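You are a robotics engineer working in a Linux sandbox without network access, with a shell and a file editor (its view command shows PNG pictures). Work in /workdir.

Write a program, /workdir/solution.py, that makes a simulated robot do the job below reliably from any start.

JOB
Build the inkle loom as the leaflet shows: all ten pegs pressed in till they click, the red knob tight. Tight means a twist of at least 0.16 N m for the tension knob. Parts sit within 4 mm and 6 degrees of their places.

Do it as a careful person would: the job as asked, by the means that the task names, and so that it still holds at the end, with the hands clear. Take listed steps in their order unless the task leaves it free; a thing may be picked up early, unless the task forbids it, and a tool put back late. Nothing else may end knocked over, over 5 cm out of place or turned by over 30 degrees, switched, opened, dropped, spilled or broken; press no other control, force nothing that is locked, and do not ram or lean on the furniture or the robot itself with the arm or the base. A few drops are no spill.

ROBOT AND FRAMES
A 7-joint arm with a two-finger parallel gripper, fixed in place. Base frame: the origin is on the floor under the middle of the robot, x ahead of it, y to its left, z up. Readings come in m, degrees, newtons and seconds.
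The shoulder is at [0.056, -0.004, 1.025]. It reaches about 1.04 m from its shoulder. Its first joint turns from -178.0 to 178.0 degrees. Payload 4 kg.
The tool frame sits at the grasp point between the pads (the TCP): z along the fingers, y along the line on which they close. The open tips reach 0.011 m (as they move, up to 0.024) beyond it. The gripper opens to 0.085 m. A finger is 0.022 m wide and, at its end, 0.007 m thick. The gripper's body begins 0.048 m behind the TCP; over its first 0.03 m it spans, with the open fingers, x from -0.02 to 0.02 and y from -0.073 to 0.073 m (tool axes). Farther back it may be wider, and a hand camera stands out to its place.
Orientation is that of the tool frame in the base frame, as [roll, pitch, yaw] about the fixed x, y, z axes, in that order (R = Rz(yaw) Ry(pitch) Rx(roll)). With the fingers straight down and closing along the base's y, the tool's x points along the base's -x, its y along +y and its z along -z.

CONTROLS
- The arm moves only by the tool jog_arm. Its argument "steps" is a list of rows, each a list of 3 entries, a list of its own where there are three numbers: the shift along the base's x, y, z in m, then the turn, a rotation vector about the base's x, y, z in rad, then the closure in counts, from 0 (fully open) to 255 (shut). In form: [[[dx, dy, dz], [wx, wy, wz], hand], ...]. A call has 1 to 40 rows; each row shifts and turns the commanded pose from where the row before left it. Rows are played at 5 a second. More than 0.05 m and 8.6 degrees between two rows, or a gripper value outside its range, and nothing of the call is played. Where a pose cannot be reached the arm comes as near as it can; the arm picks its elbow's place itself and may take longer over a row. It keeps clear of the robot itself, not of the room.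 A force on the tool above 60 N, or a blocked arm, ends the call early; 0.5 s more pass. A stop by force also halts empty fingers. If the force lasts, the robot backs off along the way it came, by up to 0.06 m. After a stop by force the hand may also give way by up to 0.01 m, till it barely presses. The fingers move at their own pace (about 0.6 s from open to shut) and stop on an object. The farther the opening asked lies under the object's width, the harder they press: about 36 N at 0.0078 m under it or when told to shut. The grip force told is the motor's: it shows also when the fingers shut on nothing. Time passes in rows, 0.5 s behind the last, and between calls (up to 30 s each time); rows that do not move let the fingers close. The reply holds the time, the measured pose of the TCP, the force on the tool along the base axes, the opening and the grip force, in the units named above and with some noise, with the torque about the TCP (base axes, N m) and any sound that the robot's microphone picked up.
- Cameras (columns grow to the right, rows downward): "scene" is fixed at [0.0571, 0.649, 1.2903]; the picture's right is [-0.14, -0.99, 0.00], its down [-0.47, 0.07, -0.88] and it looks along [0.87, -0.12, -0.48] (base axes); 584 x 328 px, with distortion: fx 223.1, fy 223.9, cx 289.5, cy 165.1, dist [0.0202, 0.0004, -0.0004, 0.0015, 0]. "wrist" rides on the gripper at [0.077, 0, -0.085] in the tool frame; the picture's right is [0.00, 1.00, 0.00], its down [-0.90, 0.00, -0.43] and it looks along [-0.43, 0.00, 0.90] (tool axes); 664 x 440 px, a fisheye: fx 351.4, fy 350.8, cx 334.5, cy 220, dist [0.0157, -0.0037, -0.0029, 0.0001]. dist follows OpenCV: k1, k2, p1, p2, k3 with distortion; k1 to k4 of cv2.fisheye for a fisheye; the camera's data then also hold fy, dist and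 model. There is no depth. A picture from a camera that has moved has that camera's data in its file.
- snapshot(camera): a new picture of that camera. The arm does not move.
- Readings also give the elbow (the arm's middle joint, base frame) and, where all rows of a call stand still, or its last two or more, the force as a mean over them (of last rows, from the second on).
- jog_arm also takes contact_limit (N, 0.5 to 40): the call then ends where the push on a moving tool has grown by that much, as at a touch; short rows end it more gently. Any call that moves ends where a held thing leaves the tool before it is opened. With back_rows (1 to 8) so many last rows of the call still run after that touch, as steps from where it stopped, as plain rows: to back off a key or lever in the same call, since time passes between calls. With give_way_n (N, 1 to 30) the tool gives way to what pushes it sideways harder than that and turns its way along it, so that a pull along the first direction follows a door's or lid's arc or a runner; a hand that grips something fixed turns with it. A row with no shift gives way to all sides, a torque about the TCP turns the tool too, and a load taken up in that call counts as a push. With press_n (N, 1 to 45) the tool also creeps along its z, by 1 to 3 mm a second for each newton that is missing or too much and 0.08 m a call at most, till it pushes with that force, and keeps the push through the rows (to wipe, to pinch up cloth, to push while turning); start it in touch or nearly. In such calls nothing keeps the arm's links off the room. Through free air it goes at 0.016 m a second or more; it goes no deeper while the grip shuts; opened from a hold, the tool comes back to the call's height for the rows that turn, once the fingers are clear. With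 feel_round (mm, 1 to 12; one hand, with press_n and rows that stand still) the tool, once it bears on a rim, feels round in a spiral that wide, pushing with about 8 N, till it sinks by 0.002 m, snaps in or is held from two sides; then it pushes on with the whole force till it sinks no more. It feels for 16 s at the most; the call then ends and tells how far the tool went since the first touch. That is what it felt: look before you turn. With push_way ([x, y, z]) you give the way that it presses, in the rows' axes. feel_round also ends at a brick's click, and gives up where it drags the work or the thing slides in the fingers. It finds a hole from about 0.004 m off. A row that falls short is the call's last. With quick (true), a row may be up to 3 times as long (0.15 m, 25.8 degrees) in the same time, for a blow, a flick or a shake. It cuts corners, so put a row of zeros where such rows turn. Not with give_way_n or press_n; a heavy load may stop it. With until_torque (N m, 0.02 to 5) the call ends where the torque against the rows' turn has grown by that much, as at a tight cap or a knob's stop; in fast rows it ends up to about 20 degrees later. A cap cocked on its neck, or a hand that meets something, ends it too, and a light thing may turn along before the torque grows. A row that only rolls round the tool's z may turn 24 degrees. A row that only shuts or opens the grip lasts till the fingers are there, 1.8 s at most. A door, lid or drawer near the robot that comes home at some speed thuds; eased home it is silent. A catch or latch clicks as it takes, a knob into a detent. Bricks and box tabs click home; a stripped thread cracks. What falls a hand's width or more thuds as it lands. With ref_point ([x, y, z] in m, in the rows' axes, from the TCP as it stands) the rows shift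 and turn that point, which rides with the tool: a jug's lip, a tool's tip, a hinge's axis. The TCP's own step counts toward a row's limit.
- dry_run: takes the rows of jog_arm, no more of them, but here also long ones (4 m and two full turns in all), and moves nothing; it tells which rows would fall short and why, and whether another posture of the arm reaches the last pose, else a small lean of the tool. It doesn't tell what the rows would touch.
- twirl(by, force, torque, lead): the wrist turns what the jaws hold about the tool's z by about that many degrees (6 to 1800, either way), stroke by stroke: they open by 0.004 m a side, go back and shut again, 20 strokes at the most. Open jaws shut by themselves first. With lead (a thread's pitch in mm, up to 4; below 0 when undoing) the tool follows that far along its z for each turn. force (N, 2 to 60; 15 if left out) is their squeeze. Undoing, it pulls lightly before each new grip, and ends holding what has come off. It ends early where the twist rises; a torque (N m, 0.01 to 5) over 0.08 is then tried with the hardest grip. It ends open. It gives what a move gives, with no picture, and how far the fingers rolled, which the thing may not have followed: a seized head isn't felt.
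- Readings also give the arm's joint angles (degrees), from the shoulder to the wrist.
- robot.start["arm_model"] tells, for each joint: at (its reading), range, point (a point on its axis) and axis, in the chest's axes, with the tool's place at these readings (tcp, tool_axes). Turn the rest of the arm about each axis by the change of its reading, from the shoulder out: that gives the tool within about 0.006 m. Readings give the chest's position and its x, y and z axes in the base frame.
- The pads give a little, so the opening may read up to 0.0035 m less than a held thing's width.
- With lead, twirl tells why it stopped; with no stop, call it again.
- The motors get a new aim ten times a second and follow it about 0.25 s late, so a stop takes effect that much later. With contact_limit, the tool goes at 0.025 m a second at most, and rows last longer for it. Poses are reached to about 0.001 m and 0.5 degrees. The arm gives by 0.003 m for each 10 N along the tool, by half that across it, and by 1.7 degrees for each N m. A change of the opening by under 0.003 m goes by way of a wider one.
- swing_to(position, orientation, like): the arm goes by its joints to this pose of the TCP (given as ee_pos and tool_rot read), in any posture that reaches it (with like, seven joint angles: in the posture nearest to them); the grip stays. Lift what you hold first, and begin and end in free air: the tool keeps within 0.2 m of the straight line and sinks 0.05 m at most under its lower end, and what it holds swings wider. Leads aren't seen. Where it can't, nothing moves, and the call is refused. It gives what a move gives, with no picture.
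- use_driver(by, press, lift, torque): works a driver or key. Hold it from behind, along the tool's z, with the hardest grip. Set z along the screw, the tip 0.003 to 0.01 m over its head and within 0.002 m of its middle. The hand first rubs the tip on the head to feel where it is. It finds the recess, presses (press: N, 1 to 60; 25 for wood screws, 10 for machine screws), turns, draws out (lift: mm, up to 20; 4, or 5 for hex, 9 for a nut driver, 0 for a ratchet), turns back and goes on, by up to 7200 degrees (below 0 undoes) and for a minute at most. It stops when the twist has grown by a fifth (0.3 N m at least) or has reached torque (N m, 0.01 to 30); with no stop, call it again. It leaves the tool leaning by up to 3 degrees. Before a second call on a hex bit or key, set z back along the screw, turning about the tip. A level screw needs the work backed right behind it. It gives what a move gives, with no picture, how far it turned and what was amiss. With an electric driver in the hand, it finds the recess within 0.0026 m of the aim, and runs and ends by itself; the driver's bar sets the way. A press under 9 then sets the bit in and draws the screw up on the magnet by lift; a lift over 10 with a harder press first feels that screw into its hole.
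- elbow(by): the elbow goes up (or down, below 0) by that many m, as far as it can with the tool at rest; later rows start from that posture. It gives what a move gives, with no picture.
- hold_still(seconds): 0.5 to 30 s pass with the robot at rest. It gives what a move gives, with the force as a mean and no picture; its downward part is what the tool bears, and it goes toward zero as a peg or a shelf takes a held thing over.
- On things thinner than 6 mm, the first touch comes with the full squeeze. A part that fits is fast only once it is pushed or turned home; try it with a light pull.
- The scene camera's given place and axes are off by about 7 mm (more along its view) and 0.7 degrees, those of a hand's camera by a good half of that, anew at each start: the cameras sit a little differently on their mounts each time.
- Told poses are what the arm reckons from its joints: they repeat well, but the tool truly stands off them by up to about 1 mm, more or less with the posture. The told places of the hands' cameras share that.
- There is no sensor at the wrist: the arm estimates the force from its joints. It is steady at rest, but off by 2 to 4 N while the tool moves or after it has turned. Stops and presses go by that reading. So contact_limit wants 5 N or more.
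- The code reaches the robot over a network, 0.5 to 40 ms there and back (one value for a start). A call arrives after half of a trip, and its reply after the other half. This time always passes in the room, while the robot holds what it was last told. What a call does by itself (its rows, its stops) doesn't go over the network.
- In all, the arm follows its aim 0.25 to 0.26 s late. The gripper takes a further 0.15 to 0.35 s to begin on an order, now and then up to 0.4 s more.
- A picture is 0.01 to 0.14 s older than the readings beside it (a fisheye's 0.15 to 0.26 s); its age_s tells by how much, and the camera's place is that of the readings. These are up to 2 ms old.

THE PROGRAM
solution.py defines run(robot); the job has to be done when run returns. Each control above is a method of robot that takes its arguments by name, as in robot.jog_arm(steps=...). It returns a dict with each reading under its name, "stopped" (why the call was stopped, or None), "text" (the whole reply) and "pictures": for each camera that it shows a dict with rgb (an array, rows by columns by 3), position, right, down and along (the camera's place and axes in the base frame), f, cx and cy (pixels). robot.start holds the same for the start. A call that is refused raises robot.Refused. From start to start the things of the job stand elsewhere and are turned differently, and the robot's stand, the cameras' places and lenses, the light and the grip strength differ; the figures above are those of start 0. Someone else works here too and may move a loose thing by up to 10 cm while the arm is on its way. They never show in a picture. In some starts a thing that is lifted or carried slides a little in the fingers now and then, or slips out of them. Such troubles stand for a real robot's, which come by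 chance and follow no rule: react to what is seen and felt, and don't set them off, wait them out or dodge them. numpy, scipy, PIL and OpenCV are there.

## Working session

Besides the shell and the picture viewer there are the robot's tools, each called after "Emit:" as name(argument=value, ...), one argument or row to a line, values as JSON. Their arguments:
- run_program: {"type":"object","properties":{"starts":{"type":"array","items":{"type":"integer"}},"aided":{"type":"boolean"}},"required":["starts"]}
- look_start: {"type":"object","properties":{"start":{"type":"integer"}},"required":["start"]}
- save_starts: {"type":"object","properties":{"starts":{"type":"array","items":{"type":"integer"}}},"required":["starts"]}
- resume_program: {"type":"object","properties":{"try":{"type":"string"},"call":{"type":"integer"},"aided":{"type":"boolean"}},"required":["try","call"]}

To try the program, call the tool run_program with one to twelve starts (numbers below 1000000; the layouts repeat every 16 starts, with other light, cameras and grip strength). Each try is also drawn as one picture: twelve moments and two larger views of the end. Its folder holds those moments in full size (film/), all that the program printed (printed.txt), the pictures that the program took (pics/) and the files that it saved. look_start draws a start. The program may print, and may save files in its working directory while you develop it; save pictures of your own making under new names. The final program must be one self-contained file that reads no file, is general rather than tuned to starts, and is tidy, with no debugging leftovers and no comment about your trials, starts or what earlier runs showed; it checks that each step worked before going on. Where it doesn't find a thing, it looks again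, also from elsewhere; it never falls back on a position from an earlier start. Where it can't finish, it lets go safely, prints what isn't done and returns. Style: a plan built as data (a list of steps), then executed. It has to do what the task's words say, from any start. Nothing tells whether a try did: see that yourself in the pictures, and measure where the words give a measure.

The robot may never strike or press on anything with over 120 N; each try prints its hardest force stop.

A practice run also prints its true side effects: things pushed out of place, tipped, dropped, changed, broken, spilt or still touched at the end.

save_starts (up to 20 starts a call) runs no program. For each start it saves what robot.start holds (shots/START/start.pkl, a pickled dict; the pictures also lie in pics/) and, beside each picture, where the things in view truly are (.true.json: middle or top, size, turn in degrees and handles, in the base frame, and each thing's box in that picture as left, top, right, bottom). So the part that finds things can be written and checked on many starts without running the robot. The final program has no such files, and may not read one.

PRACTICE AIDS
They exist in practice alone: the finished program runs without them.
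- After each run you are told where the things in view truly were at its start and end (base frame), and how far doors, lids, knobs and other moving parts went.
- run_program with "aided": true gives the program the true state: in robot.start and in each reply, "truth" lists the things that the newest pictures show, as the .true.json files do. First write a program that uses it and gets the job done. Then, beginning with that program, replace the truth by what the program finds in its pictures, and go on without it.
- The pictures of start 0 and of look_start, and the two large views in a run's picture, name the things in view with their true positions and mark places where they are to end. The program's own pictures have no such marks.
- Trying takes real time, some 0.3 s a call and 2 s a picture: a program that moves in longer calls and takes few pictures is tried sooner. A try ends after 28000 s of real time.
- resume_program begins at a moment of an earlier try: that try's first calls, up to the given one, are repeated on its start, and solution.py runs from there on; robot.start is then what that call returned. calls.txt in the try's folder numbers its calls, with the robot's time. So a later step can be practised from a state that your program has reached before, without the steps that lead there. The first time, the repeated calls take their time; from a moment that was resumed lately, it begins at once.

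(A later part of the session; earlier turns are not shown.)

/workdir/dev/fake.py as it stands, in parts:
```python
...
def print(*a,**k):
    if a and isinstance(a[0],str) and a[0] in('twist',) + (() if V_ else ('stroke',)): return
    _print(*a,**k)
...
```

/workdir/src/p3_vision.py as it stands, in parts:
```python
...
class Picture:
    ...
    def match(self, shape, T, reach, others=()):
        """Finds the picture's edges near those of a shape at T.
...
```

```bash
cd /workdir; grep -n "STEP 8" -A75 runs/023_start13*/log.txt | cut -c1-190 | grep -v "pic .* off"
```

```text
199:STEP 8 press peg 1 into the short post call 159 t 257.6 cpu 30
200-    c160 t259.9  try_route<travel n7  [ 50.6 493.2 861.1] F [-0.1 -0.8 -1.3] w85.3 q [  96   64   87   99  -52   76 -147]   
202-    c163 t262.0  try_route<travel n4  [103.5 490.7 862.3] F [ 0.3 -1.  -0.8] w85.3 q [  68   53   72   99  -59   83 -113]   
204-  recognise#159 peg [38, 39] 1 of 1 cpu 0.3
205-       [-221.3 -139.   -22.7]  err [-0.5 -0.4 -1.4] yaw -44.9/-45 tilt 0.0/90
206-  pick peg 9 tilt 15 w 0.014 cost 0
207-    c166 t264.2  try_route<travel n3  [ 78.8 472.9 844.1] F [-0.1  0.6  1.4] w25.6 q [  89   49   79  122  -73   57 -105]   
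209-  fit#161 confirm peg [38, 39, 40] sup 0.81 n415 moved [-0.2  0.1  0.2] [-0.7  0.  -0. ] err [-0.7 -0.2 -1.2] yaw -44.9/-45 tilt 0.7/90
210-  fit#162 confirm peg [40] sup 0.73 n138 moved [-0.2  0.3  0. ] [-0.  0. -0.] err [-0.9  0.  -1.2] yaw -44.9/-45 tilt 0.0/90
211-    c169 t266.0  pick<pick n2  [ 78.5 484.9 798.4] F [-1.4  0.  -0.8] w25.6 q [  85   54   73  123  -82   55 -100]   
212-    c170 t267.7  feel<pick n6 {'contact_limit': 6} [ 77.7 491.2 777.7] F [ 1.8 -0.7 -0.1] w25.6 q [ 84  58  71 122 -86  55 -98]   
213-    c171 t268.9  grip<pick n1  [ 77.8 491.3 777.6] F [ 1.7 -0.8 -0.2] w14.4 q [ 84  58  71 122 -86  55 -98]   
214-    c172 t269.8  pick<pick n2  [ 77.8 490.6 837.8] F [ 0.1 -1.1  2.5] w14.4 q [  87   51   78  120  -74   58 -106]   
215-    c173 t271.1  try_route<travel n4  [164.5 567.3 898.4] F [ 0.3 -0.8  0.1] w14.4 q [  72   51   77   98  -66   68 -114]   
217-  fit#164 check_hold peg [41] sup 0.84 n52 moved [-0.1  0.5  0.7] [ 1.5 -0.  -0.1] err [ 0.1  0.8 -0.3] yaw -44.8/-45 tilt 1.2/90
218-  fit#165 check_base base [41] sup 0.94 n324 moved [ 0.6  0.8 -0.7] [ 0.  -0.  -0.2] at [299.6 645.5 783.3] yaw -45.08
219-    c176 t272.8  press_peg<attempt n2  [165.  580.  828.4] F [1.4 0.8 1.2] w14.4 q [  69   58   72   99  -72   65 -111]   
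221-  fit#167 find_hole hole [42] sup 0.79 n24 moved [0.3 0.5 0. ] [-0. -0. -0.] 
222-    c179 t274.2  twist_in<press_peg n1  [165.3 601.  828.3] F [ 1.  -2.   0.6] w14.4 q [  68   59   71   94  -72   66 -115]   
223-    c180 t276.3  twist<twist_in n8  [164.3 604.3 828.6] F [ 1.2 -0.5  1.7] w14.4 q [  68   60   71   93  -72   66 -115]   
224-twist -11.0 [ 1.2 -0.5  1.7] 
225-    c181 t278.4  twist<twist_in n8  [164.9 604.4 826.8] F [-0.1 -3.5 -0.5] w14.4 q [  68   60   71   93  -71   65 -116]   
226-twist -9.0 [-0.1 -3.5 -0.5] 
227-    c182 t280.5  twist<twist_in n8  [165.3 606.3 827.5] F [ 0.6 -4.7 -0.3] w14.4 q [  68   59   70   93  -71   65 -116]   
228-twist -7.0 [ 0.6 -4.7 -0.3] 
229-    c183 t282.6  twist<twist_in n8  [165.3 609.  827.8] F [ 1.9 -6.4  0.4] w14.4 q [  67   60   70   92  -71   66 -116]   
230-twist -5.0 [ 1.9 -6.4  0.4] 
231-    c184 t284.8  twist<twist_in n8  [165.1 611.  827.7] F [ 1.7 -4.8  0.4] w14.4 q [  67   59   70   92  -70   65 -117]   
232-twist -3.0 [ 1.7 -4.8  0.4] 
233-    c185 t286.9  twist<twist_in n8  [164.8 613.3 827.5] F [-0.5 -3.7  1. ] w14.4 q [  67   59   69   92  -70   65 -117]   
234-twist -1.0 [-0.5 -3.8  1. ] 
235-    c186 t289.0  twist<twist_in n8  [165.3 615.3 827.7] F [ 1.4 -3.7 -0.6] w14.4 q [  67   59   68   91  -69   64 -118]   
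236-twist 1.0 [ 1.4 -3.7 -0.6] 
237-    c187 t291.1  twist<twist_in n8  [165.  617.8 827.9] F [ 1.8 -4.   0.9] w14.4 q [  67   59   69   90  -70   65 -118]   
238-twist 3.0 [ 1.8 -4.   0.9] 
239-    c188 t293.2  twist<twist_in n8  [165.  620.1 828.2] F [-0.7 -4.9  0.3] w14.4 q [  66   59   68   90  -69   65 -119]   
240-twist 5.0 [-0.7 -5.   0.3] 
241-    c189 t295.4  twist<twist_in n8  [165.  622.  827.8] F [ 0.4 -4.1 -0.6] w14.4 q [  66   59   68   90  -69   64 -119]   
242-twist 7.0 [ 0.4 -4.1 -0.6] 
243-    c190 t297.6  twist<twist_in n8  [164.7 618.9 829. ] F [1.4 0.1 0.9] w14.4 q [  66   59   68   90  -69   64 -119]   
244-twist 0.8 [1.4 0.1 0.9] 
245-    c191 t299.7  twist<twist_in n8  [165.  612.4 827.9] F [0.8 0.8 0.7] w14.4 q [  66   58   67   92  -68   63 -118]   
246-twist -5.2 [0.8 0.8 0.7] 
247-    c192 t301.9  twist<twist_in n8  [165.1 606.9 828.3] F [ 0.4 -0.9  0.2] w14.4 q [  67   58   67   93  -69   63 -117]   
248-twist -11.2 [ 0.4 -0.9  0.2] 
249-    c193 t302.6  twist_in<press_peg n1  [164.4 584.  828.5] F [ 1.1 -1.   1.9] w14.4 q [  68   56   68   98  -69   61 -114]   
250-    c194 t303.6  try_route<travel n2  [165.1 572.4 898.4] F [ 1.5 -1.9 -0.2] w14.4 q [  70   50   73   96  -62   67 -118]   
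252-  fit#169 check_hold peg [43] sup 0.77 n53 moved [-0.1 -0.3 -0.5] [-1.4  0.  -0.1] err [ 0.4  0.2 -1.3] yaw -45.3/-45 tilt 1.9/88
253-  fit#170 check_base base [43] sup 0.36 n353 moved [-1.9  0.2  0.5] [ 0.  -0.   0.5] at [297.7 645.7 783.8] yaw -44.56
254-TROUBLE c196 p43 the base is not where it was
255-press peg 1 into the short post: the base is not where it was
256-    c197 t305.1  let_go<attempt n1  [165.7 574.4 927.6] F [ 0.8 -1.8  0.9] w14.4 q [  71   48   75   93  -58   70 -121]   
257-    c198 t307.5  try_route<travel n4  [257.7 531.  826.8] F [ 1.6 -0.6  1.4] w14.4 q [ 55  53  65 103 -71  60 -96]   
259-  fit#172 check_hold peg [44] sup 0.78 n55 moved [ 0.1  0.4 -0.2] [0.3 0.  0.1] err [ 0.2  0.1 -1. ] yaw -44.9/-45 tilt 0.3/90
260-    c201 t309.0  lay_down<let_go n1  [258.3 530.7 790.5] F [ 1.1 -0.2  1.1] w14.4 q [ 54  56  63 104 -76  58 -93]   
261-    c202 t310.3  feel<lay_down n4 {'contact_limit': 6} [258.  529.8 777.7] F [ 0.3  1.  -0.1] w14.4 q [ 53  58  62 104 -78  57 -92]   
262-    c203 t311.4  grip<release n1  [258.  529.8 777.8] F [-0.2  0.6 -0.5] w26.0 q [ 53  58  62 104 -78  57 -92]   
263-    c204 t312.3  release<lay_down n2  [257.7 512.2 846.5] F [-0.8  1.8 -0.1] w26.0 q [ 56  50  68 105 -69  61 -96]   
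264-    c205 t313.9  try_route<travel n5  [229.  546.  865.2] F [-2.1 -0.4  0.6] w85.3 q [  68   71   89   81  -58   85 -152]   
266-    c208 t315.9  try_route<travel n4  [277.8 526.3 864.2] F [-1.5 -0.1 -0.2] w85.3 q [  45   62   74   81  -67   93 -122]   
268-  recognise#177 peg [45, 46] 1 of 1 cpu 0.3
269-       [ -41.  -101.6  -26.2]  err [-0.3 -0.6 -1.8] yaw -45.0/-45 tilt 0.0/90
270-  pick peg 9 tilt 15 w 0.014 cost 60
271-    c211 t318.4  try_route<travel n4  [258.1 511.  846.5] F [0.6 0.7 0.5] w26.4 q [ 59  57  78 106 -76  70 -92]   
273-  fit#179 confirm peg [45, 46, 47] sup 0.98 n414 moved [-0.1 -0.   0.1] [-0.6  0.   0. ] err [-0.4 -0.6 -1.6] yaw -44.9/-45 tilt 0.6/90
274-  fit#180 confirm peg [47] sup 0.98 n138 moved [-0.1  0.1 -0. ] [-0.  0.  0.] err [-0.5 -0.5 -1.6] yaw -44.9/-45 tilt 0.0/90
```

```bash
cd /workdir; for s in 10 26; do awk '/STEP 8/{p=1} p' runs/023_start$s*/log.txt | grep "STEP\|snap\|find_hole\|check_hold\|check_base\|TROUBLE" | grep -v "^    c" | sed 's/fit#//' | cut -c1-150 | head -52; done
```

```text
STEP 8 press peg 1 into the short post call 152 t 245.1 cpu 33
  159 check_hold peg [39] sup 0.80 n54 moved [-0.1  0.5  0.7] [ 1.3  0.  -0.1] err [ 0.6 -0.1  0.8] yaw -45.1/-45 tilt 1.3/90
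  160 check_base base [39] sup 0.88 n322 moved [ 0.2  1.4 -0.4] [ 0.1 -0.  -0.3] at [250.6 746.3 783.7] yaw -45.16
  162 find_hole hole [40] sup 0.99 n24 moved [-0.4  0.7  0. ] [-0. -0.  0.] 
  164 check_hold peg [41] sup 0.85 n54 moved [-0.  -0.1 -0.2] [-0.3  0.  -0. ] err [ 1.  -0.1  0.6] yaw -45.2/-45 tilt 0.6/88
  165 check_base base [41] sup 0.82 n315 moved [-1.1  7.4  0.6] [ 0.  -0.  -2.8] at [249.5 753.7 784.3] yaw -47.92
  167 find_hole hole [42] sup 1.00 n24 moved [-0.5  0.9  0. ] [-0. -0. -0.] 
twist 1.0 [ 1.7 -3.4  2.7] snap
STEP 9 press peg 2 into the short post call 203 t 322.5 cpu 34
  177 check_hold peg [46] sup 0.77 n52 moved [-0.1  0.4  0.5] [-0.1  0.   0. ] err [ 1.4  0.1 -0.9] yaw -48.0/-48 tilt 0.3/90
  178 check_base base [46] sup 0.92 n349 moved [-0.2 -0.1  0. ] [ 0.  -0.  -0.2] at [249.3 753.6 784.3] yaw -48.07
  180 find_hole hole [47] sup 1.00 n22 moved [-0.3 -0.3  0. ] [-0. -0.  0.] 
twist 5.0 [ 0.7 -4.8 -1.3] snap
STEP 10 press peg 1 into the tall post call 234 t 363.5 cpu 35
  190 check_hold peg [51] sup 0.86 n52 moved [0.  1.  0.8] [ 0.1 -0.  -0. ] err [ 1. -0. -1.] yaw -48.1/-48 tilt 0.2/90
  191 check_base base [51] sup 0.84 n315 moved [-0.2 -0.2  0.2] [ 0.  -0.   0.2] at [249.1 753.5 784.5] yaw -47.91
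  193 find_hole hole [52] sup 1.00 n20 moved [0.1 0.4 0. ] [-0. -0.  0.] 
twist 1.0 [-0.3 -5.7  2. ] snap
STEP 11 press peg 2 into the tall post call 263 t 399.2 cpu 36
  203 check_hold peg [56] sup 0.78 n52 moved [-0.1  0.5  0.8] [ 0.1 -0.  -0. ] err [ 1.3 -0.5 -1. ] yaw -47.7/-48 tilt 0.2/90
  204 check_base base [56] sup 0.99 n329 moved [ 0.2  0.4 -0.3] [ 0.  -0.  -0.2] at [249.3 753.8 784.2] yaw -48.15
  206 find_hole hole [57] sup 1.00 n24 moved [-0.1  0.6  0. ] [-0.  0. -0.] 
twist 1.0 [ 1.4 -2.8 -4.4] snap
STEP 12 press peg 3 into the tall post call 292 t 438.6 cpu 37
  216 check_hold peg [61] sup 0.68 n55 moved [-0.1  0.3  0.5] [ 1.1 -0.  -0. ] err [ 0.6  0.7 -1.1] yaw -48.3/-48 tilt 1.3/90
  217 check_base base [61] sup 0.97 n338 moved [ 0.4 -0.1 -0.6] [0.  0.  0.2] at [249.7 753.8 783.6] yaw -47.94
  219 find_hole hole [62] sup 1.00 n22 moved [-0.4 -0.2  0. ] [-0. -0.  0.] 
twist 7.0 [-0.1 -3.9  2.4] snap
STEP 13 press peg 4 into the tall post call 326 t 488.6 cpu 38
  229 check_hold peg [66] sup 0.77 n52 moved [-0.1  0.5  0.6] [ 0.2 -0.  -0.1] err [ 0.7  0.1 -0.7] yaw -47.8/-48 tilt 0.1/90
  230 check_base base [66] sup 0.99 n337 moved [ 0.1  0.5 -0.2] [ 0.  -0.  -0.2] at [249.8 754.2 783.4] yaw -48.15
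  232 find_hole hole [67] sup 0.94 n18 moved [-0.4 -0.9 -0. ] [ 0. -0.  0.] 
  234 check_hold peg [68] sup 0.78 n56 moved [-0.2 -0.5 -0. ] [ 1.5 -0.  -0.1] err [ 1.1 -0.2 -0.4] yaw -48.3/-48 tilt 1.7/92
  235 check_base base [68] sup 1.00 n371 moved [-0.9  0.2  0.6] [ 0.1 -0.  -0.1] at [248.9 754.4 784. ] yaw -48.23
  237 find_hole hole [69] sup 1.00 n22 moved [-3.4 -0.6 -0. ] [-0. -0.  0.] 
  239 check_hold peg [70] sup 0.79 n56 moved [-0.   0.2  0.2] [ 0.2  0.  -0. ] err [ 1.2  0.3 -0.5] yaw -48.1/-48 tilt 0.4/90
  240 check_base base [70] sup 0.99 n355 moved [-0.   1.   0.3] [ 0. -0. -0.] at [248.9 755.3 784.3] yaw -48.24
  242 find_hole hole [71] sup 1.00 n24 moved [0.3 0.9 0. ] [-0. -0.  0.] 
  244 check_hold peg [72] sup 0.84 n56 moved [-0.   0.2  0.2] [1.3 0.  0. ] err [ 1.   0.4 -0.2] yaw -48.2/-48 tilt 1.5/90
  245 check_base base [72] sup 0.99 n359 moved [-0.2  0.6 -0.1] [ 0.1 -0.  -0.2] at [248.7 756.  784.2] yaw -48.42
  247 find_hole hole [73] sup 1.00 n23 moved [0.4 0.4 0. ] [-0. -0.  0.] 
twist 7.0 [-0.6 -0.4  2.6] snap
STEP 14 press peg 5 into the tall post call 433 t 660.1 cpu 39
  257 check_hold peg [77] sup 0.85 n56 moved [-0.2 -0.5  0.3] [ 0.7 -0.  -0. ] err [ 1.7  0.6 -1.2] yaw -48.3/-48 tilt 1.1/91
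  258 check_base base [77] sup 0.99 n358 moved [0.3 0.  0.1] [ 0.1 -0.   0. ] at [248.9 756.  784.3] yaw -48.39
  260 find_hole hole [78] sup 0.90 n20 moved [ 0.3 -2.4 -0. ] [ 0. -0.  0.] 
  262 check_hold peg [79] sup 0.84 n57 moved [-0.1  0.  -0.1] [-0.2 -0.  -0. ] err [ 0.3  0.8 -1.2] yaw -48.5/-48 tilt 0.3/90
  263 check_base base [79] sup 0.98 n359 moved [-0.2  0.4 -0.1] [ 0. -0. -0.] at [248.7 756.4 784.2] yaw -48.39
  265 find_hole hole [80] sup 1.00 n20 moved [ 0.8 -2.  -0. ] [ 0.  0. -0.] 
  267 check_hold peg [81] sup 0.80 n54 moved [-0.1 -0.1  0.3] [-0.3  0.   0. ] err [ 1.3  0.6 -0.9] yaw -48.2/-48 tilt 0.4/89
  268 check_base base [81] sup 0.99 n358 moved [ 0.1  0.1 -0. ] [ 0. -0. -0.] at [248.8 756.5 784.2] yaw -48.42
  270 find_hole hole [82] sup 1.00 n22 moved [ 0.5 -2.5 -0. ] [ 0. -0.  0.] 
STEP 8 press peg 1 into the short post call 147 t 242.2 cpu 33
  159 check_hold peg [39] sup 0.80 n53 moved [0.1 0.2 0.4] [0.4 0.  0.1] err [ 0.1  1.4 -0.7] yaw -44.9/-45 tilt 0.3/90
  160 check_base base [39] sup 0.93 n331 moved [ 1.3  0.4 -0.5] [ 0.  -0.  -0.2] at [250.4 745.6 783.8] yaw -45.20
  162 find_hole hole [40] sup 0.87 n24 moved [0.2 0.4 0. ] [-0. -0.  0.] 
twist 3.0 [-1.  -2.3 -1.2] snap
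STEP 9 press peg 2 into the short post call 177 t 279.1 cpu 33
  172 check_hold peg [44] sup 0.85 n52 moved [0.1 1.  1. ] [0.6 0.  0. ] err [ 0.2  1.9 -1. ] yaw -45.0/-45 tilt 0.5/90
  173 check_base base [44] sup 0.96 n350 moved [ 0.2 -0.1  0.1] [ 0.  -0.1 -0.1] at [250.6 745.6 783.9] yaw -45.33
  175 find_hole hole [45] sup 1.00 n20 moved [-0.4 -1.   0. ] [-0. -0.  0.] 
twist 3.0 [ 2.1 -1.6 -2.3] snap
STEP 10 press peg 1 into the tall post call 207 t 318.2 cpu 34
  185 check_hold peg [49] sup 0.83 n54 moved [0.2 0.6 0.6] [-0.3 -0.   0.1] err [-0.2  0.5 -0.2] yaw -45.3/-45 tilt 0.3/90
  186 check_base base [49] sup 0.97 n316 moved [-0.1  0.9  0.4] [ 0.  -0.  -0.2] at [250.4 746.5 784.3] yaw -45.50
  188 find_hole hole [50] sup 1.00 n18 moved [-0.8 -1.4 -0. ] [ 0. -0.  0.] 
twist 5.0 [-1.  -2.1  1.4] snap
STEP 11 press peg 2 into the tall post call 238 t 359.9 cpu 35
  198 check_hold peg [54] sup 0.80 n52 moved [0.1 0.4 0.4] [0.3 0.  0.1] err [-0.6  1.2 -1. ] yaw -45.5/-46 tilt 0.3/90
  199 check_base base [54] sup 0.89 n331 moved [-0.  -0.4 -0.1] [ 0. -0. -0.] at [250.4 746.1 784.2] yaw -45.52
  201 find_hole hole [55] sup 1.00 n24 moved [-0.   0.6  0. ] [-0. -0.  0.] 
twist 5.0 [-0.6 -5.  -2.8] snap
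STEP 12 press peg 3 into the tall post call 269 t 400.6 cpu 36
  211 check_hold peg [59] sup 0.82 n50 moved [0.1 1.1 0.6] [0.3 0.  0.1] err [ 0.4  1.8 -1.1] yaw -45.3/-45 tilt 0.5/90
  212 check_base base [59] sup 0.98 n337 moved [ 0.6  0.4 -0.4] [ 0.1 -0.   0.1] at [251.  746.5 783.8] yaw -45.43
  214 find_hole hole [60] sup 1.00 n18 moved [-0.4 -1.1 -0. ] [ 0. -0.  0.] 
twist 5.0 [-1.4 -2.  -1.4] snap
STEP 13 press peg 4 into the tall post call 300 t 443.0 cpu 36
  224 check_hold peg [64] sup 0.84 n52 moved [0.1 0.7 0.6] [0.1 0.  0.1] err [ 0.1  1.6 -1.2] yaw -45.4/-46 tilt 0.2/90
  225 check_base base [64] sup 0.99 n360 moved [-1.   0.   0.2] [ 0.  -0.  -0.1] at [250.  746.5 784. ] yaw -45.50
  227 find_hole hole [65] sup 1.00 n16 moved [ 0.7 -1.9 -0. ] [0. 0. 0.] 
twist 13.0 [-1.3 -3.1 -0.1] snap
STEP 14 press peg 5 into the tall post call 335 t 491.4 cpu 37
  237 check_hold peg [69] sup 0.78 n54 moved [0.2 1.7 0.7] [0.5 0.  0.1] err [-0.4  2.2 -2.2] yaw -45.3/-45 tilt 0.6/90
  238 check_base base [69] sup 0.99 n358 moved [ 0.8 -0.3  0. ] [ 0.  -0.  -0.1] at [250.9 746.2 784. ] yaw -45.58
  240 find_hole hole [70] sup 1.00 n18 moved [-0.6 -2.  -0. ] [ 0. -0.  0.] 
  242 check_hold peg [71] sup 0.91 n55 moved [ 0.  -0.6  0.5] [ 0.4 -0.  -0. ] err [-0.1  1.7 -1.4] yaw -45.5/-45 tilt 0.5/90
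  243 check_base base [71] sup 0.96 n373 moved [-0.9  0.8  0. ] [ 0. -0.  0.] at [250.  747.1 784. ] yaw -45.58
  245 find_hole hole [72] sup 1.00 n24 moved [ 0.2 -3.  -0. ] [-0. -0.  0.] 
  247 check_hold peg [73] sup 0.90 n54 moved [0.1 0.  0.5] [-0.4  0.   0. ] err [ 0.3  1.6 -0.7] yaw -45.7/-46 tilt 0.4/89
  248 check_base base [73] sup 0.99 n358 moved [ 0.  -0.1  0.1] [ 0.  -0.  -0.1] at [250.  747.  784.1] yaw -45.66
  250 find_hole hole [74] sup 1.00 n18 moved [ 0.6 -2.8 -0. ] [0. 0. 0.] 
  252 check_hold peg [75] sup 0.85 n58 moved [-0.1 -1.6  0.4] [ 1.9 -0.  -0. ] err [-0.4  1.1 -0.9] yaw -45.6/-45 tilt 2.0/92
  253 check_base base [75] sup 0.99 n360 moved [-0.1  0.3 -0.1] [ 0. -0.  0.] at [249.9 747.3 784. ] yaw -45.64
  255 find_hole hole [76] sup 1.00 n24 moved [ 0.8 -2.6 -0. ] [-0. -0.  0.] 
TROUBLE c456 p76 the peg will not click in
  257 check_hold peg [77] sup 0.85 n61 moved [ 0.1 -1.   0.4] [ 3.9 -0.   0.1] err [0.6 0.3 0.8] yaw -45.4/-45 tilt 4.0/95
  267 check_hold peg [81] sup 0.78 n60 moved [ 0.2 -0.3  0.3] [1.1 0.  0.2] err [-0.3  0.8  1.5] yaw -45.4/-46 tilt 1.3/88
  268 check_base base [81] sup 0.98 n358 moved [ 0.1 -0.4  0.1] [ 0.1 -0.  -0.1] at [250.  746.9 784.1] yaw -45.74
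  270 find_hole hole [82] sup 1.00 n24 moved [ 0.6 -2.3 -0. ] [-0.  0. -0.] 
  272 check_hold peg [83] sup 0.76 n60 moved [ 0.  -0.   0.2] [0.1 0.  0. ] err [-0.1  1.3  1.9] yaw -45.7/-46 tilt 0.4/87
  273 check_base base [83] sup 1.00 n346 moved [-0.3  1.  -0.1] [ 0.  -0.   0.1] at [249.7 747.9 784. ] yaw -45.64
  275 find_hole hole [84] sup 1.00 n24 moved [0.9 1.  0. ] [-0. -0.  0.] 
  277 check_hold peg [85] sup 0.78 n60 moved [-0.   0.2 -0.2] [-0.  0. -0.] err [0.1 0.9 2.5] yaw -45.3/-46 tilt 0.4/87
```

```bash
cd /workdir; cat > tmp/tw.py <<'E'
import sys,re,glob
for name in sys.argv[1:]:
    print('==',name); cur=[]; 
    for l in open(glob.glob('/workdir/runs/'+name+'*')[0]+'/log.txt'):
        if l.startswith('twist'):
            m=re.match(r'twist (\S+) \[\s*(\S+)\s+(\S+)\s+(\S+)\s*\] ?(.*)',l); cur.append((float(m[1]),float(m[3]),m[5]))
        elif cur and not l.startswith('    c'):
            top=max(range(len(cur)),key=lambda i:cur[i][0]); print('    ',' '.join('%4.1f'%-c[1] for c in cur[:top+1]),'| back',' '.join('%.1f'%-c[1] for c in cur[top+1:]),cur[-1][2]); cur=[]
        if l.startswith('STEP') and 'peg' in l: print(l[:45].strip())
E
python3 tmp/tw.py 023_start13 023_start10 023_start26 | head -60
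```

```text
== 023_start13
STEP 8 press peg 1 into the short post call 1
      0.5  3.5  4.7  6.4  4.8  3.8  3.7  4.0  5.0  4.1 | back -0.1 -0.8 0.9 
== 023_start10
STEP 8 press peg 1 into the short post call 1
      1.6  3.5  4.6  4.9  4.7  6.0  5.7  3.1  3.0  4.9 | back -0.0 0.1 -2.1 
     -0.2  1.5  1.9  1.9  3.2  3.9  3.4 | back  snap
STEP 9 press peg 2 into the short post call 2
      1.0  2.7  0.9  3.0  0.7  3.4  4.7  4.8  4.8 | back  snap
STEP 10 press peg 1 into the tall post call 2
      1.6  2.5  3.2  1.8  2.3  6.2  5.7 | back  snap
STEP 11 press peg 2 into the tall post call 2
      2.5  0.0  0.9  3.6  4.1  3.5  2.8 | back  snap
STEP 12 press peg 3 into the tall post call 2
      1.5  2.0  0.7  3.4  2.1  2.9  4.1  3.8  3.6  3.9 | back  snap
STEP 13 press peg 4 into the tall post call 3
     -1.7 -1.5 -1.2 -2.6 -3.1  0.4  0.1  2.1  1.2  1.6  1.8  0.8  0.9 | back 0.2 -3.5 0.7 -0.8 
     -2.4 -1.6 -1.3 -0.3 -0.8  1.6 -0.3  2.0 -0.3 -0.0  0.6  1.6  0.4 | back -2.2 0.3 -1.3 -3.2 
     -2.6 -3.4 -0.6 -0.6  0.5 -0.3  0.9 -0.7 -1.0  1.2  0.5 -0.7 -0.9 | back 0.7 -0.2 -0.2 -2.6 
      0.0 -1.6 -0.2  0.1 -0.2  1.4  0.7  0.3  2.2  0.4 | back  snap
STEP 14 press peg 5 into the tall post call 4
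     -2.0 -0.9 -1.3 -3.0 -0.7  1.5 -0.3  0.8  1.7 -0.5  0.4  1.3 -0.8  1.9 | back 0.6 -0.8 -0.8 -1.5 -2.2 
     -2.6  0.1 -0.7 -1.1 -0.1 -0.5 -2.3 -1.5 -0.9 -1.0  0.4  1.0  1.6  1.7 | back -0.4 -2.8 0.0 -0.3 -0.8 
     -1.0 -2.4 -2.1  0.9 -1.2 -1.5 -1.3 -0.8  0.9 -0.4  0.8  0.8  0.4  0.6 | back -0.4 1.3 -1.6 -0.6 -2.9 
     -1.4 -0.0 -0.2 -1.2 -0.5  0.9  0.6 -0.3  0.5 -0.2  2.5  1.7 -1.2  2.3 | back 2.2 1.5 0.2 -2.3 -0.1 
      2.9  3.1  1.7  0.1  2.9  4.3  3.2  4.6  6.1  3.9  3.7  4.1  5.0  4.4 | back 4.0 1.5 2.5 0.9 2.8 
      2.6  2.7  2.4  1.6  2.5  2.0  3.0  2.8  5.0  3.0  3.9  0.8  4.2  3.4 | back 3.7 -0.1 1.2 1.2 1.3 
      1.5  1.3  2.7  0.8  4.3  3.8  1.2  3.2  3.7  4.7  2.9  4.4  4.1  3.7 | back 4.9 3.2 0.4 1.1 1.8 
      2.9 -0.6  3.0  0.6  1.0  3.2  4.3  3.5  3.7  4.1  4.4  3.7  4.0  4.0 | back 3.8 0.8 2.0 3.9 2.2 
     -0.0  0.6 -1.2  0.3 -1.1 -1.3  0.4 -1.8  1.0  1.1 -0.2  0.0 -0.2  0.6 | back -0.5 -0.2 -1.0 -2.4 -0.5 
     -1.8 -1.5  0.1 -2.2 -2.4 -1.9  0.4 -0.1  1.5  2.3  1.3  0.3  1.2  1.0 | back 1.3 -2.0 -1.7 -3.8 -3.1 
     -1.4  0.5 -1.2 -1.2 -0.3 -0.4 -0.1  0.3  1.3  0.9  0.3  1.3  1.0  0.5 | back 1.9 -0.1 -0.8 -1.5 0.6 
     -0.9  0.3 -1.1 -2.3 -1.2  1.1  0.7  1.5 -0.6 -0.4  0.4 -0.5 -1.0  1.3 | back 1.0 -0.6 -1.1 -3.5 -2.5 
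     -1.0 -1.7 -2.0 -2.0 -0.2 -2.4 -1.6 -0.3  1.0  0.1  1.0 -0.5 -0.4  1.6 | back -0.5 -0.5 -3.1 -2.2 -0.8 
     -3.5 -1.4 -0.3 -1.9 -1.2 -2.3 -0.7  0.2  2.0  0.1 -0.3  0.1  1.0  1.2 | back -0.9 -2.5 0.0 -1.6 -2.9 
     -1.0 -1.9  0.0 -1.1 -1.1  0.3  1.8  0.1 -1.3  0.5  1.1  1.2  0.3  1.6 | back 0.3 1.5 -1.6 -1.8 -2.3 
     -2.0 -3.0  0.2 -2.8 -1.3 -1.2 -0.4  2.3 -0.1  0.9  0.3 -1.1  0.5 -0.8 | back 0.8 -1.5 -3.3 -2.0 -1.6 
== 023_start26
STEP 8 press peg 1 into the short post call 1
     -0.1  0.1  0.6 -0.7  1.9  2.7  4.2  2.3 | back  snap
STEP 9 press peg 2 into the short post call 1
     -0.5  0.8  0.2  1.2  1.7  2.0  2.6  1.6 | back  snap
STEP 10 press peg 1 into the tall post call 2
     -0.8  0.1  0.6  2.7  2.9  0.7  3.0  4.0  2.1 | back  snap
STEP 11 press peg 2 into the tall post call 2
     -0.2  0.3 -0.4  1.1  1.6  3.5  2.9  2.5  5.0 | back  snap
STEP 12 press peg 3 into the tall post call 2
     -0.4 -0.5 -1.9  0.2  0.9 -0.4  0.3  1.6  2.0 | back  snap
STEP 13 press peg 4 into the tall post call 3
     -0.4  0.4 -0.4  0.2  0.1  3.0  0.9  2.0  1.7  2.4  2.2  2.6  3.1 | back  snap
STEP 14 press peg 5 into the tall post call 3
      0.1  1.3  0.5  2.1  0.3  1.1  1.4  1.8  0.7  2.3  2.9  3.3  2.3  3.1 | back 0.6 -0.1 0.3 0.4 1.0 
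      1.8  0.9  1.3  1.9  1.5  1.4  1.7  2.1  2.0  3.4  2.5  2.5  3.6  2.9 | back 2.6 0.4 2.0 0.9 1.1 
      0.6 -0.4  2.1  0.9 -0.3  1.4  1.5  1.8  2.3  1.8  2.6  2.5  3.0  2.4 | back 2.3 1.2 0.6 1.1 0.4 
      1.0  2.6  1.0  0.9  0.6  1.1  1.9  1.0  3.1  3.5  3.6  3.8  2.6  2.9 | back 2.9 0.0 0.7 0.1 0.4 
     -2.4 -1.3 -1.8 -1.2 -0.3  0.9 -0.1  0.0  0.7  0.6  0.7  0.5 -0.8 -0.0 | back 0.5 -0.1 -0.9 -1.7 -2.2 
     -2.0 -2.2  0.0 -0.4 -0.4  1.2 -0.6  0.4  0.1 -0.3  0.0 -0.6 -1.6  0.1 | back 0.3 0.8 -1.3 -2.1 -2.1 
     -2.3 -2.1 -0.9 -2.2 -0.1  0.4 -1.0  0.2 -0.6 -0.8 -0.1  0.3  1.1  0.7 | back 0.2 -0.5 -0.5 -1.8 -1.4 
     -2.5 -2.6 -2.3  0.0  0.1 -0.7  0.4 -0.3 -0.1  0.6 -0.7  1.1  0.6  0.0 | back 0.2 0.1 0.1 -1.9 -1.5 
      0.6  0.5  0.4  0.2  1.3  1.2  1.1  0.9  3.1  1.7  1.9  1.4  2.7  2.8 | back 1.3 0.3 -0.1 -0.9 -0.2 
```

View /workdir/runs/023_start26/film.png

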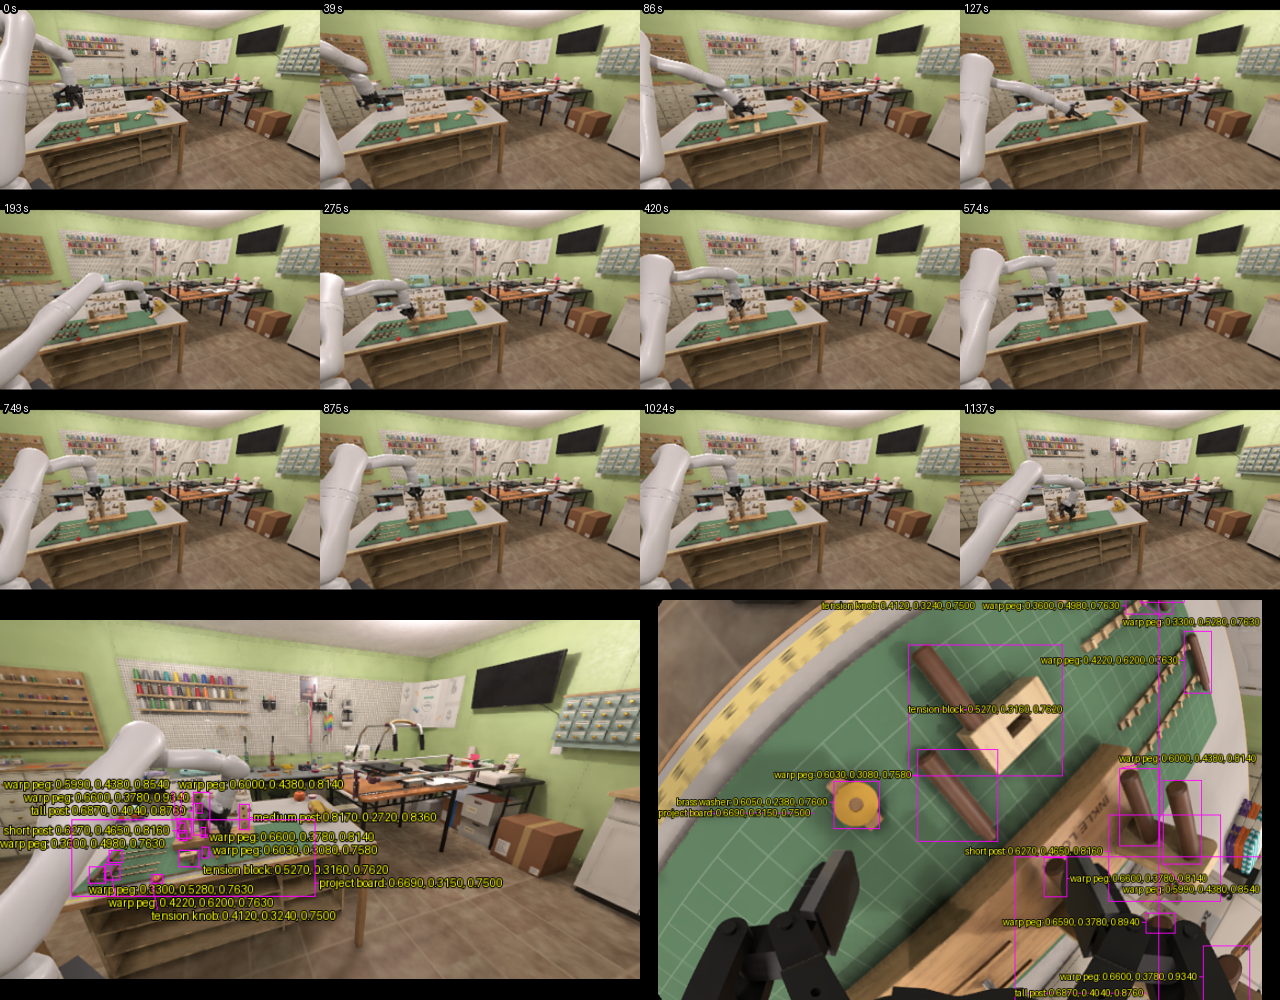

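```bash
cd /workdir; grep -l "snap" runs/*/printed.txt runs/*/log.txt 2>/dev/null; for d in runs/00[3-9]* runs/01[0-6]*; do echo $d $(wc -l < $d/calls.txt) $(grep -c snap $d/printed.txt); done
```

```text
runs/009_start13/printed.txt
runs/010_start13/printed.txt
runs/011_start13/printed.txt
runs/012_start0/printed.txt
runs/012_start10/printed.txt
runs/012_start14/printed.txt
runs/012_start4/printed.txt
runs/023_start10/log.txt
runs/023_start26/log.txt
runs/003_start1 22 0
runs/004_start1 44 0
runs/005_start1 23 0
runs/006_start13 52 0
runs/007_start13 75 0
runs/008_start13 124 0
runs/009_start13 128 1
runs/010_start13 149 1
runs/011_start13 49 1
runs/012_start0 2 2
runs/012_start10 2 2
runs/012_start14 2 2
runs/012_start4 2 2
runs/013_start0 2 0
runs/013_start10 2 0
runs/013_start14 2 0
runs/013_start4 2 0
runs/014_start10 41 0
runs/015_start0 40 0
runs/015_start12 41 0
runs/015_start14 40 0
runs/015_start4 41 0
runs/015_start7 40 0
runs/015_start8 44 0
runs/016_start13 76 0
```

```bash
cd /workdir; cut -c1-170 runs/010_start13/printed.txt | tail -42; echo ------; cut -c1-170 runs/011_start13/printed.txt | tail -40; sed -n '/^def run/,$p' runs/011_start13/solution.py | tail -50
```

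```text
6 [166.  610.7 831.2] [0.9 0.1 0.8]   [('short', [165.5, 667.5, 816.0], -45.0, 88), ('warp ', [165.5, 622.3, 816.0], -45.0, 90)]
7 [166.  611.9 831.1] [ 2.1 -0.2  0.6]   [('short', [165.5, 667.5, 816.0], -45.0, 88), ('warp ', [165.5, 623.7, 816.0], -45.0, 90)]
8 [166.  612.6 831.1] [ 3.  -1.4  0.2]   [('short', [165.5, 667.5, 816.0], -45.0, 88), ('warp ', [166.2, 624.4, 816.0], -45.0, 90)]
9 [165.6 613.3 831.1] [ 3.7 -2.4  1. ]   [('short', [165.5, 667.5, 816.0], -45.0, 88), ('warp ', [165.5, 625.1, 816.0], -45.0, 90)]
10 [165.7 613.7 831.1] [ 2.7 -2.5  1.8]   [('short', [165.5, 667.5, 816.0], -45.0, 88), ('warp ', [165.5, 625.1, 816.0], -45.0, 90)]
11 [165.5 614.  831.1] [ 3.  -2.6  1.7]   [('short', [165.5, 667.5, 816.0], -45.0, 88), ('warp ', [165.5, 625.1, 816.0], -45.0, 89)]
12 [165.6 615.3 831.3] [ 2.8 -3.1  1.4]   [('short', [164.8, 668.2, 816.0], -45.0, 88), ('warp ', [165.5, 626.5, 816.0], -45.0, 89)]
13 [165.6 616.6 831.1] [ 2.5 -4.1  1.6]   [('short', [165.5, 668.9, 816.0], -45.0, 88), ('warp ', [165.5, 627.9, 816.0], -45.0, 89)]
14 [165.7 617.7 831.1] [ 1.6 -3.1  1.5]   [('short', [165.5, 670.3, 816.0], -46.0, 88), ('warp ', [165.5, 629.3, 816.0], -45.0, 89)]
15 [165.6 617.9 831.1] [ 2.1 -3.3  1.5]   [('short', [165.5, 670.3, 816.0], -46.0, 88), ('warp ', [165.5, 629.3, 816.0], -45.0, 89)]
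16 [165.7 619.  831.1] [ 0.9 -2.8  1.3]   [('short', [165.5, 671.8, 816.0], -46.0, 88), ('warp ', [165.5, 630.7, 816.0], -45.0, 89)]
17 [165.5 620.2 831. ] [ 0.6 -3.   1.7]   [('short', [164.8, 672.5, 816.0], -46.0, 88), ('warp ', [165.5, 632.2, 816.0], -45.0, 89)]
18 [165.7 621.4 831.3] [-0.5 -2.6  1.7]   [('short', [164.8, 672.5, 816.0], -46.0, 88), ('warp ', [165.5, 633.6, 815.0], -45.0, 90)]
19 [165.5 622.5 831. ] [ 0.8 -2.4  2.6]   [('short', [164.8, 672.5, 816.0], -46.0, 88), ('warp ', [165.5, 633.6, 815.0], -45.0, 90)]
20 [165.7 623.5 831. ] [ 0.9 -2.6  0.6] snap  [('short', [164.8, 672.5, 816.0], -46.0, 88), ('warp ', [165.5, 635.0, 815.0], -45.0, 90)]
ease [165.  622.7 830.9] [ 3.   2.8 -1.3]   [('short', [164.8, 671.0, 816.0], -46.0, 89), ('warp ', [164.8, 634.3, 815.0], -45.0, 90)]
end [165.3 582.1 881.7] [0.9 3.  1.3]   [('short', [164.8, 669.6, 816.0], -46.0, 91), ('warp ', [164.8, 632.9, 814.0], -45.0, 92), ('tensi', [345.1, 667.5, 817.0], -78.0,
[165.8 606.  869.9]
0 [165.6 605.1 870.2] [2.2 1.7 0.6]   [('short', [164.8, 669.6, 816.0], -46.0, 91), ('warp ', [165.5, 616.6, 856.0], -45.0, 90)]
1 [165.6 606.4 870.2] [2.1 2.  1.5]   [('short', [164.8, 669.6, 816.0], -46.0, 91), ('warp ', [165.5, 618.0, 856.0], -45.0, 90)]
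2 [165.9 607.4 870.3] [2.6 1.7 1.4]   [('short', [164.8, 669.6, 816.0], -46.0, 91), ('warp ', [166.2, 618.7, 856.0], -45.0, 90)]
3 [166.1 608.3 870.1] [2.3 1.5 0. ]   [('short', [164.8, 669.6, 816.0], -46.0, 91), ('warp ', [166.2, 620.1, 856.0], -45.0, 90)]
4 [165.4 609.5 870.3] [1.4 1.3 0.1]   [('short', [164.8, 669.6, 816.0], -46.0, 91), ('warp ', [165.5, 620.8, 856.0], -45.0, 90)]
5 [165.5 610.6 870.1] [2.1 0.9 0.2]   [('short', [164.8, 669.6, 816.0], -46.0, 91), ('warp ', [165.5, 622.3, 856.0], -45.0, 90)]
6 [165.7 611.4 870.2] [1.6 2.1 0.6]   [('short', [165.5, 670.3, 816.0], -46.0, 90), ('warp ', [166.2, 623.0, 856.0], -45.0, 90)]
7 [165.7 612.1 870.7] [1.9 2.5 1.4]   [('short', [164.8, 671.0, 816.0], -46.0, 90), ('warp ', [165.5, 623.7, 856.0], -45.0, 90)]
8 [166.1 613.4 870.5] [1.8 2.1 1.6]   [('short', [165.5, 671.8, 816.0], -46.0, 89), ('warp ', [166.2, 624.4, 856.0], -45.0, 90)]
9 [165.  614.3 870.4] [2.6 2.5 0.5]   [('short', [166.2, 672.5, 818.0], -46.0, 88), ('warp ', [164.8, 625.8, 856.0], -45.0, 90)]
10 [165.3 614.9 870.5] [1.2 2.3 1.1]   [('short', [165.5, 671.8, 817.0], -46.0, 88), ('warp ', [165.5, 626.5, 856.0], -45.0, 90)]
11 [165.4 615.8 870.2] [1.3 2.1 2.2]   [('short', [165.5, 671.8, 817.0], -46.0, 88), ('warp ', [164.8, 627.2, 856.0], -45.0, 90)]
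12 [165.5 616.5 870.3] [1.  0.9 1. ]   [('short', [165.5, 671.8, 817.0], -46.0, 88), ('warp ', [165.5, 627.9, 856.0], -45.0, 90)]
13 [165.9 617.4 870.3] [ 0.8 -0.1  0.6]   [('short', [166.2, 672.5, 817.0], -46.0, 88), ('warp ', [166.2, 628.6, 856.0], -45.0, 90)]
14 [165.7 618.8 870.2] [ 0.7 -0.2  0.6]   [('short', [166.2, 672.5, 817.0], -46.0, 88), ('warp ', [166.2, 630.0, 856.0], -45.0, 90)]
15 [165.7 619.3 870.1] [-0.  -0.4  0.3]   [('short', [166.2, 672.5, 817.0], -46.0, 88), ('warp ', [165.5, 630.7, 856.0], -45.0, 90)]
16 [165.6 620.4 870. ] [ 1.1 -1.4  1. ]   [('short', [165.5, 673.2, 817.0], -46.0, 88), ('warp ', [166.2, 631.4, 856.0], -45.0, 90)]
17 [165.7 621.  869.9] [ 1.4 -1.6  1.4]   [('short', [165.5, 673.2, 817.0], -46.0, 88), ('warp ', [165.5, 632.2, 856.0], -45.0, 90)]
18 [165.5 621.2 870.4] [ 3.6 -2.   1.4]   [('short', [165.5, 673.2, 817.0], -46.0, 87), ('warp ', [166.2, 632.9, 856.0], -45.0, 90)]
19 [165.7 622.6 870.4] [ 3.6 -1.9  0.6]   [('short', [165.5, 674.6, 817.0], -46.0, 87), ('warp ', [165.5, 633.6, 856.0], -45.0, 90)]
20 [165.7 623.7 870.5] [ 2.6 -0.6  0.8]   [('short', [165.5, 674.6, 817.0], -46.0, 86), ('warp ', [165.5, 635.0, 856.0], -45.0, 90)]
21 [166.  624.6 870.6] [2.3 0.4 1.2]   [('short', [165.5, 674.6, 817.0], -46.0, 86), ('warp ', [166.2, 635.7, 856.0], -45.0, 90)]
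ease [165.7 621.8 870.3] [ 2.1 -1.1 -0.5]   [('short', [165.5, 673.2, 817.0], -46.0, 87), ('warp ', [165.5, 633.6, 856.0], -45.0, 90)]
end [165.7 583.3 920.1] [1.1 1.8 0.1]   [('short', [164.8, 671.0, 816.0], -46.0, 90), ('warp ', [164.8, 628.6, 853.0], -45.0, 93), ('tensi', [345.8, 668.2, 817.0], -78.0,
------
joints allow a turn about the tool's z of: [320.0, -30.0]
chest position: [0.0001, 0.0, 1.0249]
chest axes: [[1.0, 0.0, 0.0], [0.0, 1.0, 0.0], [0.0, 0.0, 1.0]]
SHORT time: 17.9
ee_pos: [0.6516, 0.0752, 0.8773]
tool_rot: [178.9, -29.4, 150.1]
force: [-0.7, 0.4, 1.6]
ft_torque: [-0.2, -0.24, 0.04]
grip_width: 0.06
gripper_force: 0.0
joint angles: [-2.5, 76.0, -23.0, 12.2, 4.2, 116.6, 142.9]
elbow: [0.4671, -0.0242, 1.1291]
out of reach, approached as far as the arm can: row 1 (row 1: joint 6 at its end (1 is at the shoulder); short by 0.011 m and 0.0 degrees)
joints allow a turn about the tool's z of: [320.0, -30.0]
chest position: [0.0001, 0.0, 1.0249]
chest axes: [[1.0, 0.0, 0.0], [0.0, 1.0, 0.0], [0.0, 0.0, 1.0]]
   truth tall post [0.3 0.5 0.8] 65.0 4 [0.751, 0.782] [0.04, 0.234, 0.015]
swing t 32.7 p [0.3 0.5 0.9] F [ 0.  -0.8 -0.2] w 0.06 0.1 psi -2 q7 -137.7 None []
grip t 36.0 p [0.3 0.5 0.8] F [ 1.3 -0.7  0.3] w 0.0404 41.0 psi -2 q7 -162.6 None ['mean force: [0.16, -1.45, -0.16]']
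roll t 41.8 p [0.3 0.6 1. ] F [-0.4 -1.3  1.6] w 0.0404 40.9 psi -23 q7 -140.5 None []
near t 43.4 p [0.3 0.6 0.9] F [-1.2 -2.3 -0.2] w 0.0404 40.2 psi -24 q7 -139.0 None []
   truth tall post [0.3 0.7 0.9] -47.0 94 [0.79, 1.025] [0.04, 0.234, 0.015]
feel t 47.0 p [0.3 0.6 0.9] F [0.2 0.6 0. ] w 0.0404 40.9 psi -26 q7 -136.5 stopped in row 5: it sank and bears again, or is held from two sides; the commanded pose is no
   truth tall post [0.2 0.7 0.9] -45.0 90 [0.759, 0.993] [0.04, 0.234, 0.015]
rest [249.5 604.2 911.4] [-1.3 -2.  -0.1]   [('tall ', [249.6, 665.4, 876.0], -45.0, 90), ('warp ', [249.6, 615.9, 896.0], -45.0, 90)]
0 [249.8 605.3 911.3] [-0.7 -2.2  0.7]   [('tall ', [249.6, 665.4, 876.0], -45.0, 90), ('warp ', [249.6, 617.3, 896.0], -45.0, 90)]
1 [248.9 606.6 911.3] [ 1.2 -0.9  1.4]   [('tall ', [250.3, 666.1, 876.0], -45.0, 90), ('warp ', [248.9, 618.0, 896.0], -45.0, 90)]
2 [249.2 608.  911.3] [ 0.3 -1.8  0.4]   [('tall ', [248.9, 667.5, 876.0], -45.0, 89), ('warp ', [248.9, 619.4, 896.0], -45.0, 90)]
3 [249.  609.1 911.3] [-0.4 -0.6 -0.3]   [('tall ', [251.0, 668.2, 877.0], -45.0, 88), ('warp ', [249.6, 620.1, 896.0], -45.0, 90)]
4 [249.2 609.7 911.3] [-1.3 -2.5 -0.8]   [('tall ', [251.0, 668.2, 877.0], -45.0, 88), ('warp ', [248.9, 620.8, 896.0], -45.0, 90)]
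5 [249.3 610.4 911.3] [-0.1 -4.3  0. ]   [('tall ', [251.7, 668.9, 877.0], -45.0, 88), ('warp ', [249.6, 621.5, 896.0], -45.0, 90)]
6 [248.8 612.  911.5] [-0.1 -4.2  0.4]   [('tall ', [251.7, 670.3, 877.0], -45.0, 87), ('warp ', [248.9, 623.7, 896.0], -45.0, 90)]
7 [249.1 613.1 911.7] [ 0.4 -4.4 -0.2]   [('tall ', [251.0, 671.0, 877.0], -45.0, 87), ('warp ', [248.9, 625.1, 896.0], -45.0, 90)]
tw0 [249.  614.2 910.9] [-1.4 -2.  -0.5]   [('tall ', [248.9, 667.5, 876.0], -45.0, 88), ('warp ', [248.9, 625.1, 895.0], -45.0, 90)]
tw1 [248.8 615.2 910.8] [ 0.1 -1.9 -0.8]   [('tall ', [249.6, 668.2, 876.0], -45.0, 88), ('warp ', [248.9, 626.5, 895.0], -45.0, 90)]
tw2 [249.1 616.7 910.8] [ 0.  -3.4 -1. ]   [('tall ', [248.9, 668.9, 876.0], -45.0, 88), ('warp ', [248.9, 627.9, 895.0], -45.0, 90)]
tw3 [249.2 617.6 910.8] [-1.  -2.7 -1.3]   [('tall ', [248.9, 668.9, 876.0], -45.0, 88), ('warp ', [249.6, 628.6, 895.0], -45.0, 90)]
tw4 [249.  618.6 910.8] [ 1.5 -3.9 -1.7]   [('tall ', [248.9, 670.3, 876.0], -45.0, 88), ('warp ', [248.9, 629.3, 895.0], -45.0, 90)]
tw5 [249.  620.1 910.7] [ 0.1 -3.4 -1.9]   [('tall ', [248.9, 668.9, 876.0], -45.0, 88), ('warp ', [248.9, 630.7, 895.0], -45.0, 90)]
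tw6 [249.3 621.1 910.6] [ 0.4 -2.7 -0.6] snap  [('tall ', [248.9, 668.9, 876.0], -45.0, 88), ('warp ', [248.9, 632.2, 895.0], -45.0, 90)]
def run(robot):
    A=Arm(robot)
    name='tall post'
    post(A,name,[0.899,-0.069,0.7585],0.234,-0.049,0.085)
    P,H,n=fetch(A,0,name,0.136,True)
    A.still(2); brief(A,'rest',[name],H[2])
    for i in range(8):
        A.read(A.r.jog_arm(steps=[[(n*0.0012).tolist(),[0,0,0],255]]+[[[0,0,0],[0,0,0],255]]*2)); brief(A,i,[name],H[2])
    ref=(H-A.T[:3,3]); ref-=n*(ref@n)
    for i in range(10):
        w=n*np.radians(7)
        rows=[[(n*0.0002).tolist(),(w*s).tolist(),255] for s in (1,1,-1,-1,-1,-1,1,1)]+[[[0,0,0],[0,0,0],255]]*2
        A.read(A.r.jog_arm(steps=rows,ref_point=ref.tolist())); brief(A,'tw%d'%i,[name],H[2])
        if 'heard' in A.last: break
    A.snap()
```

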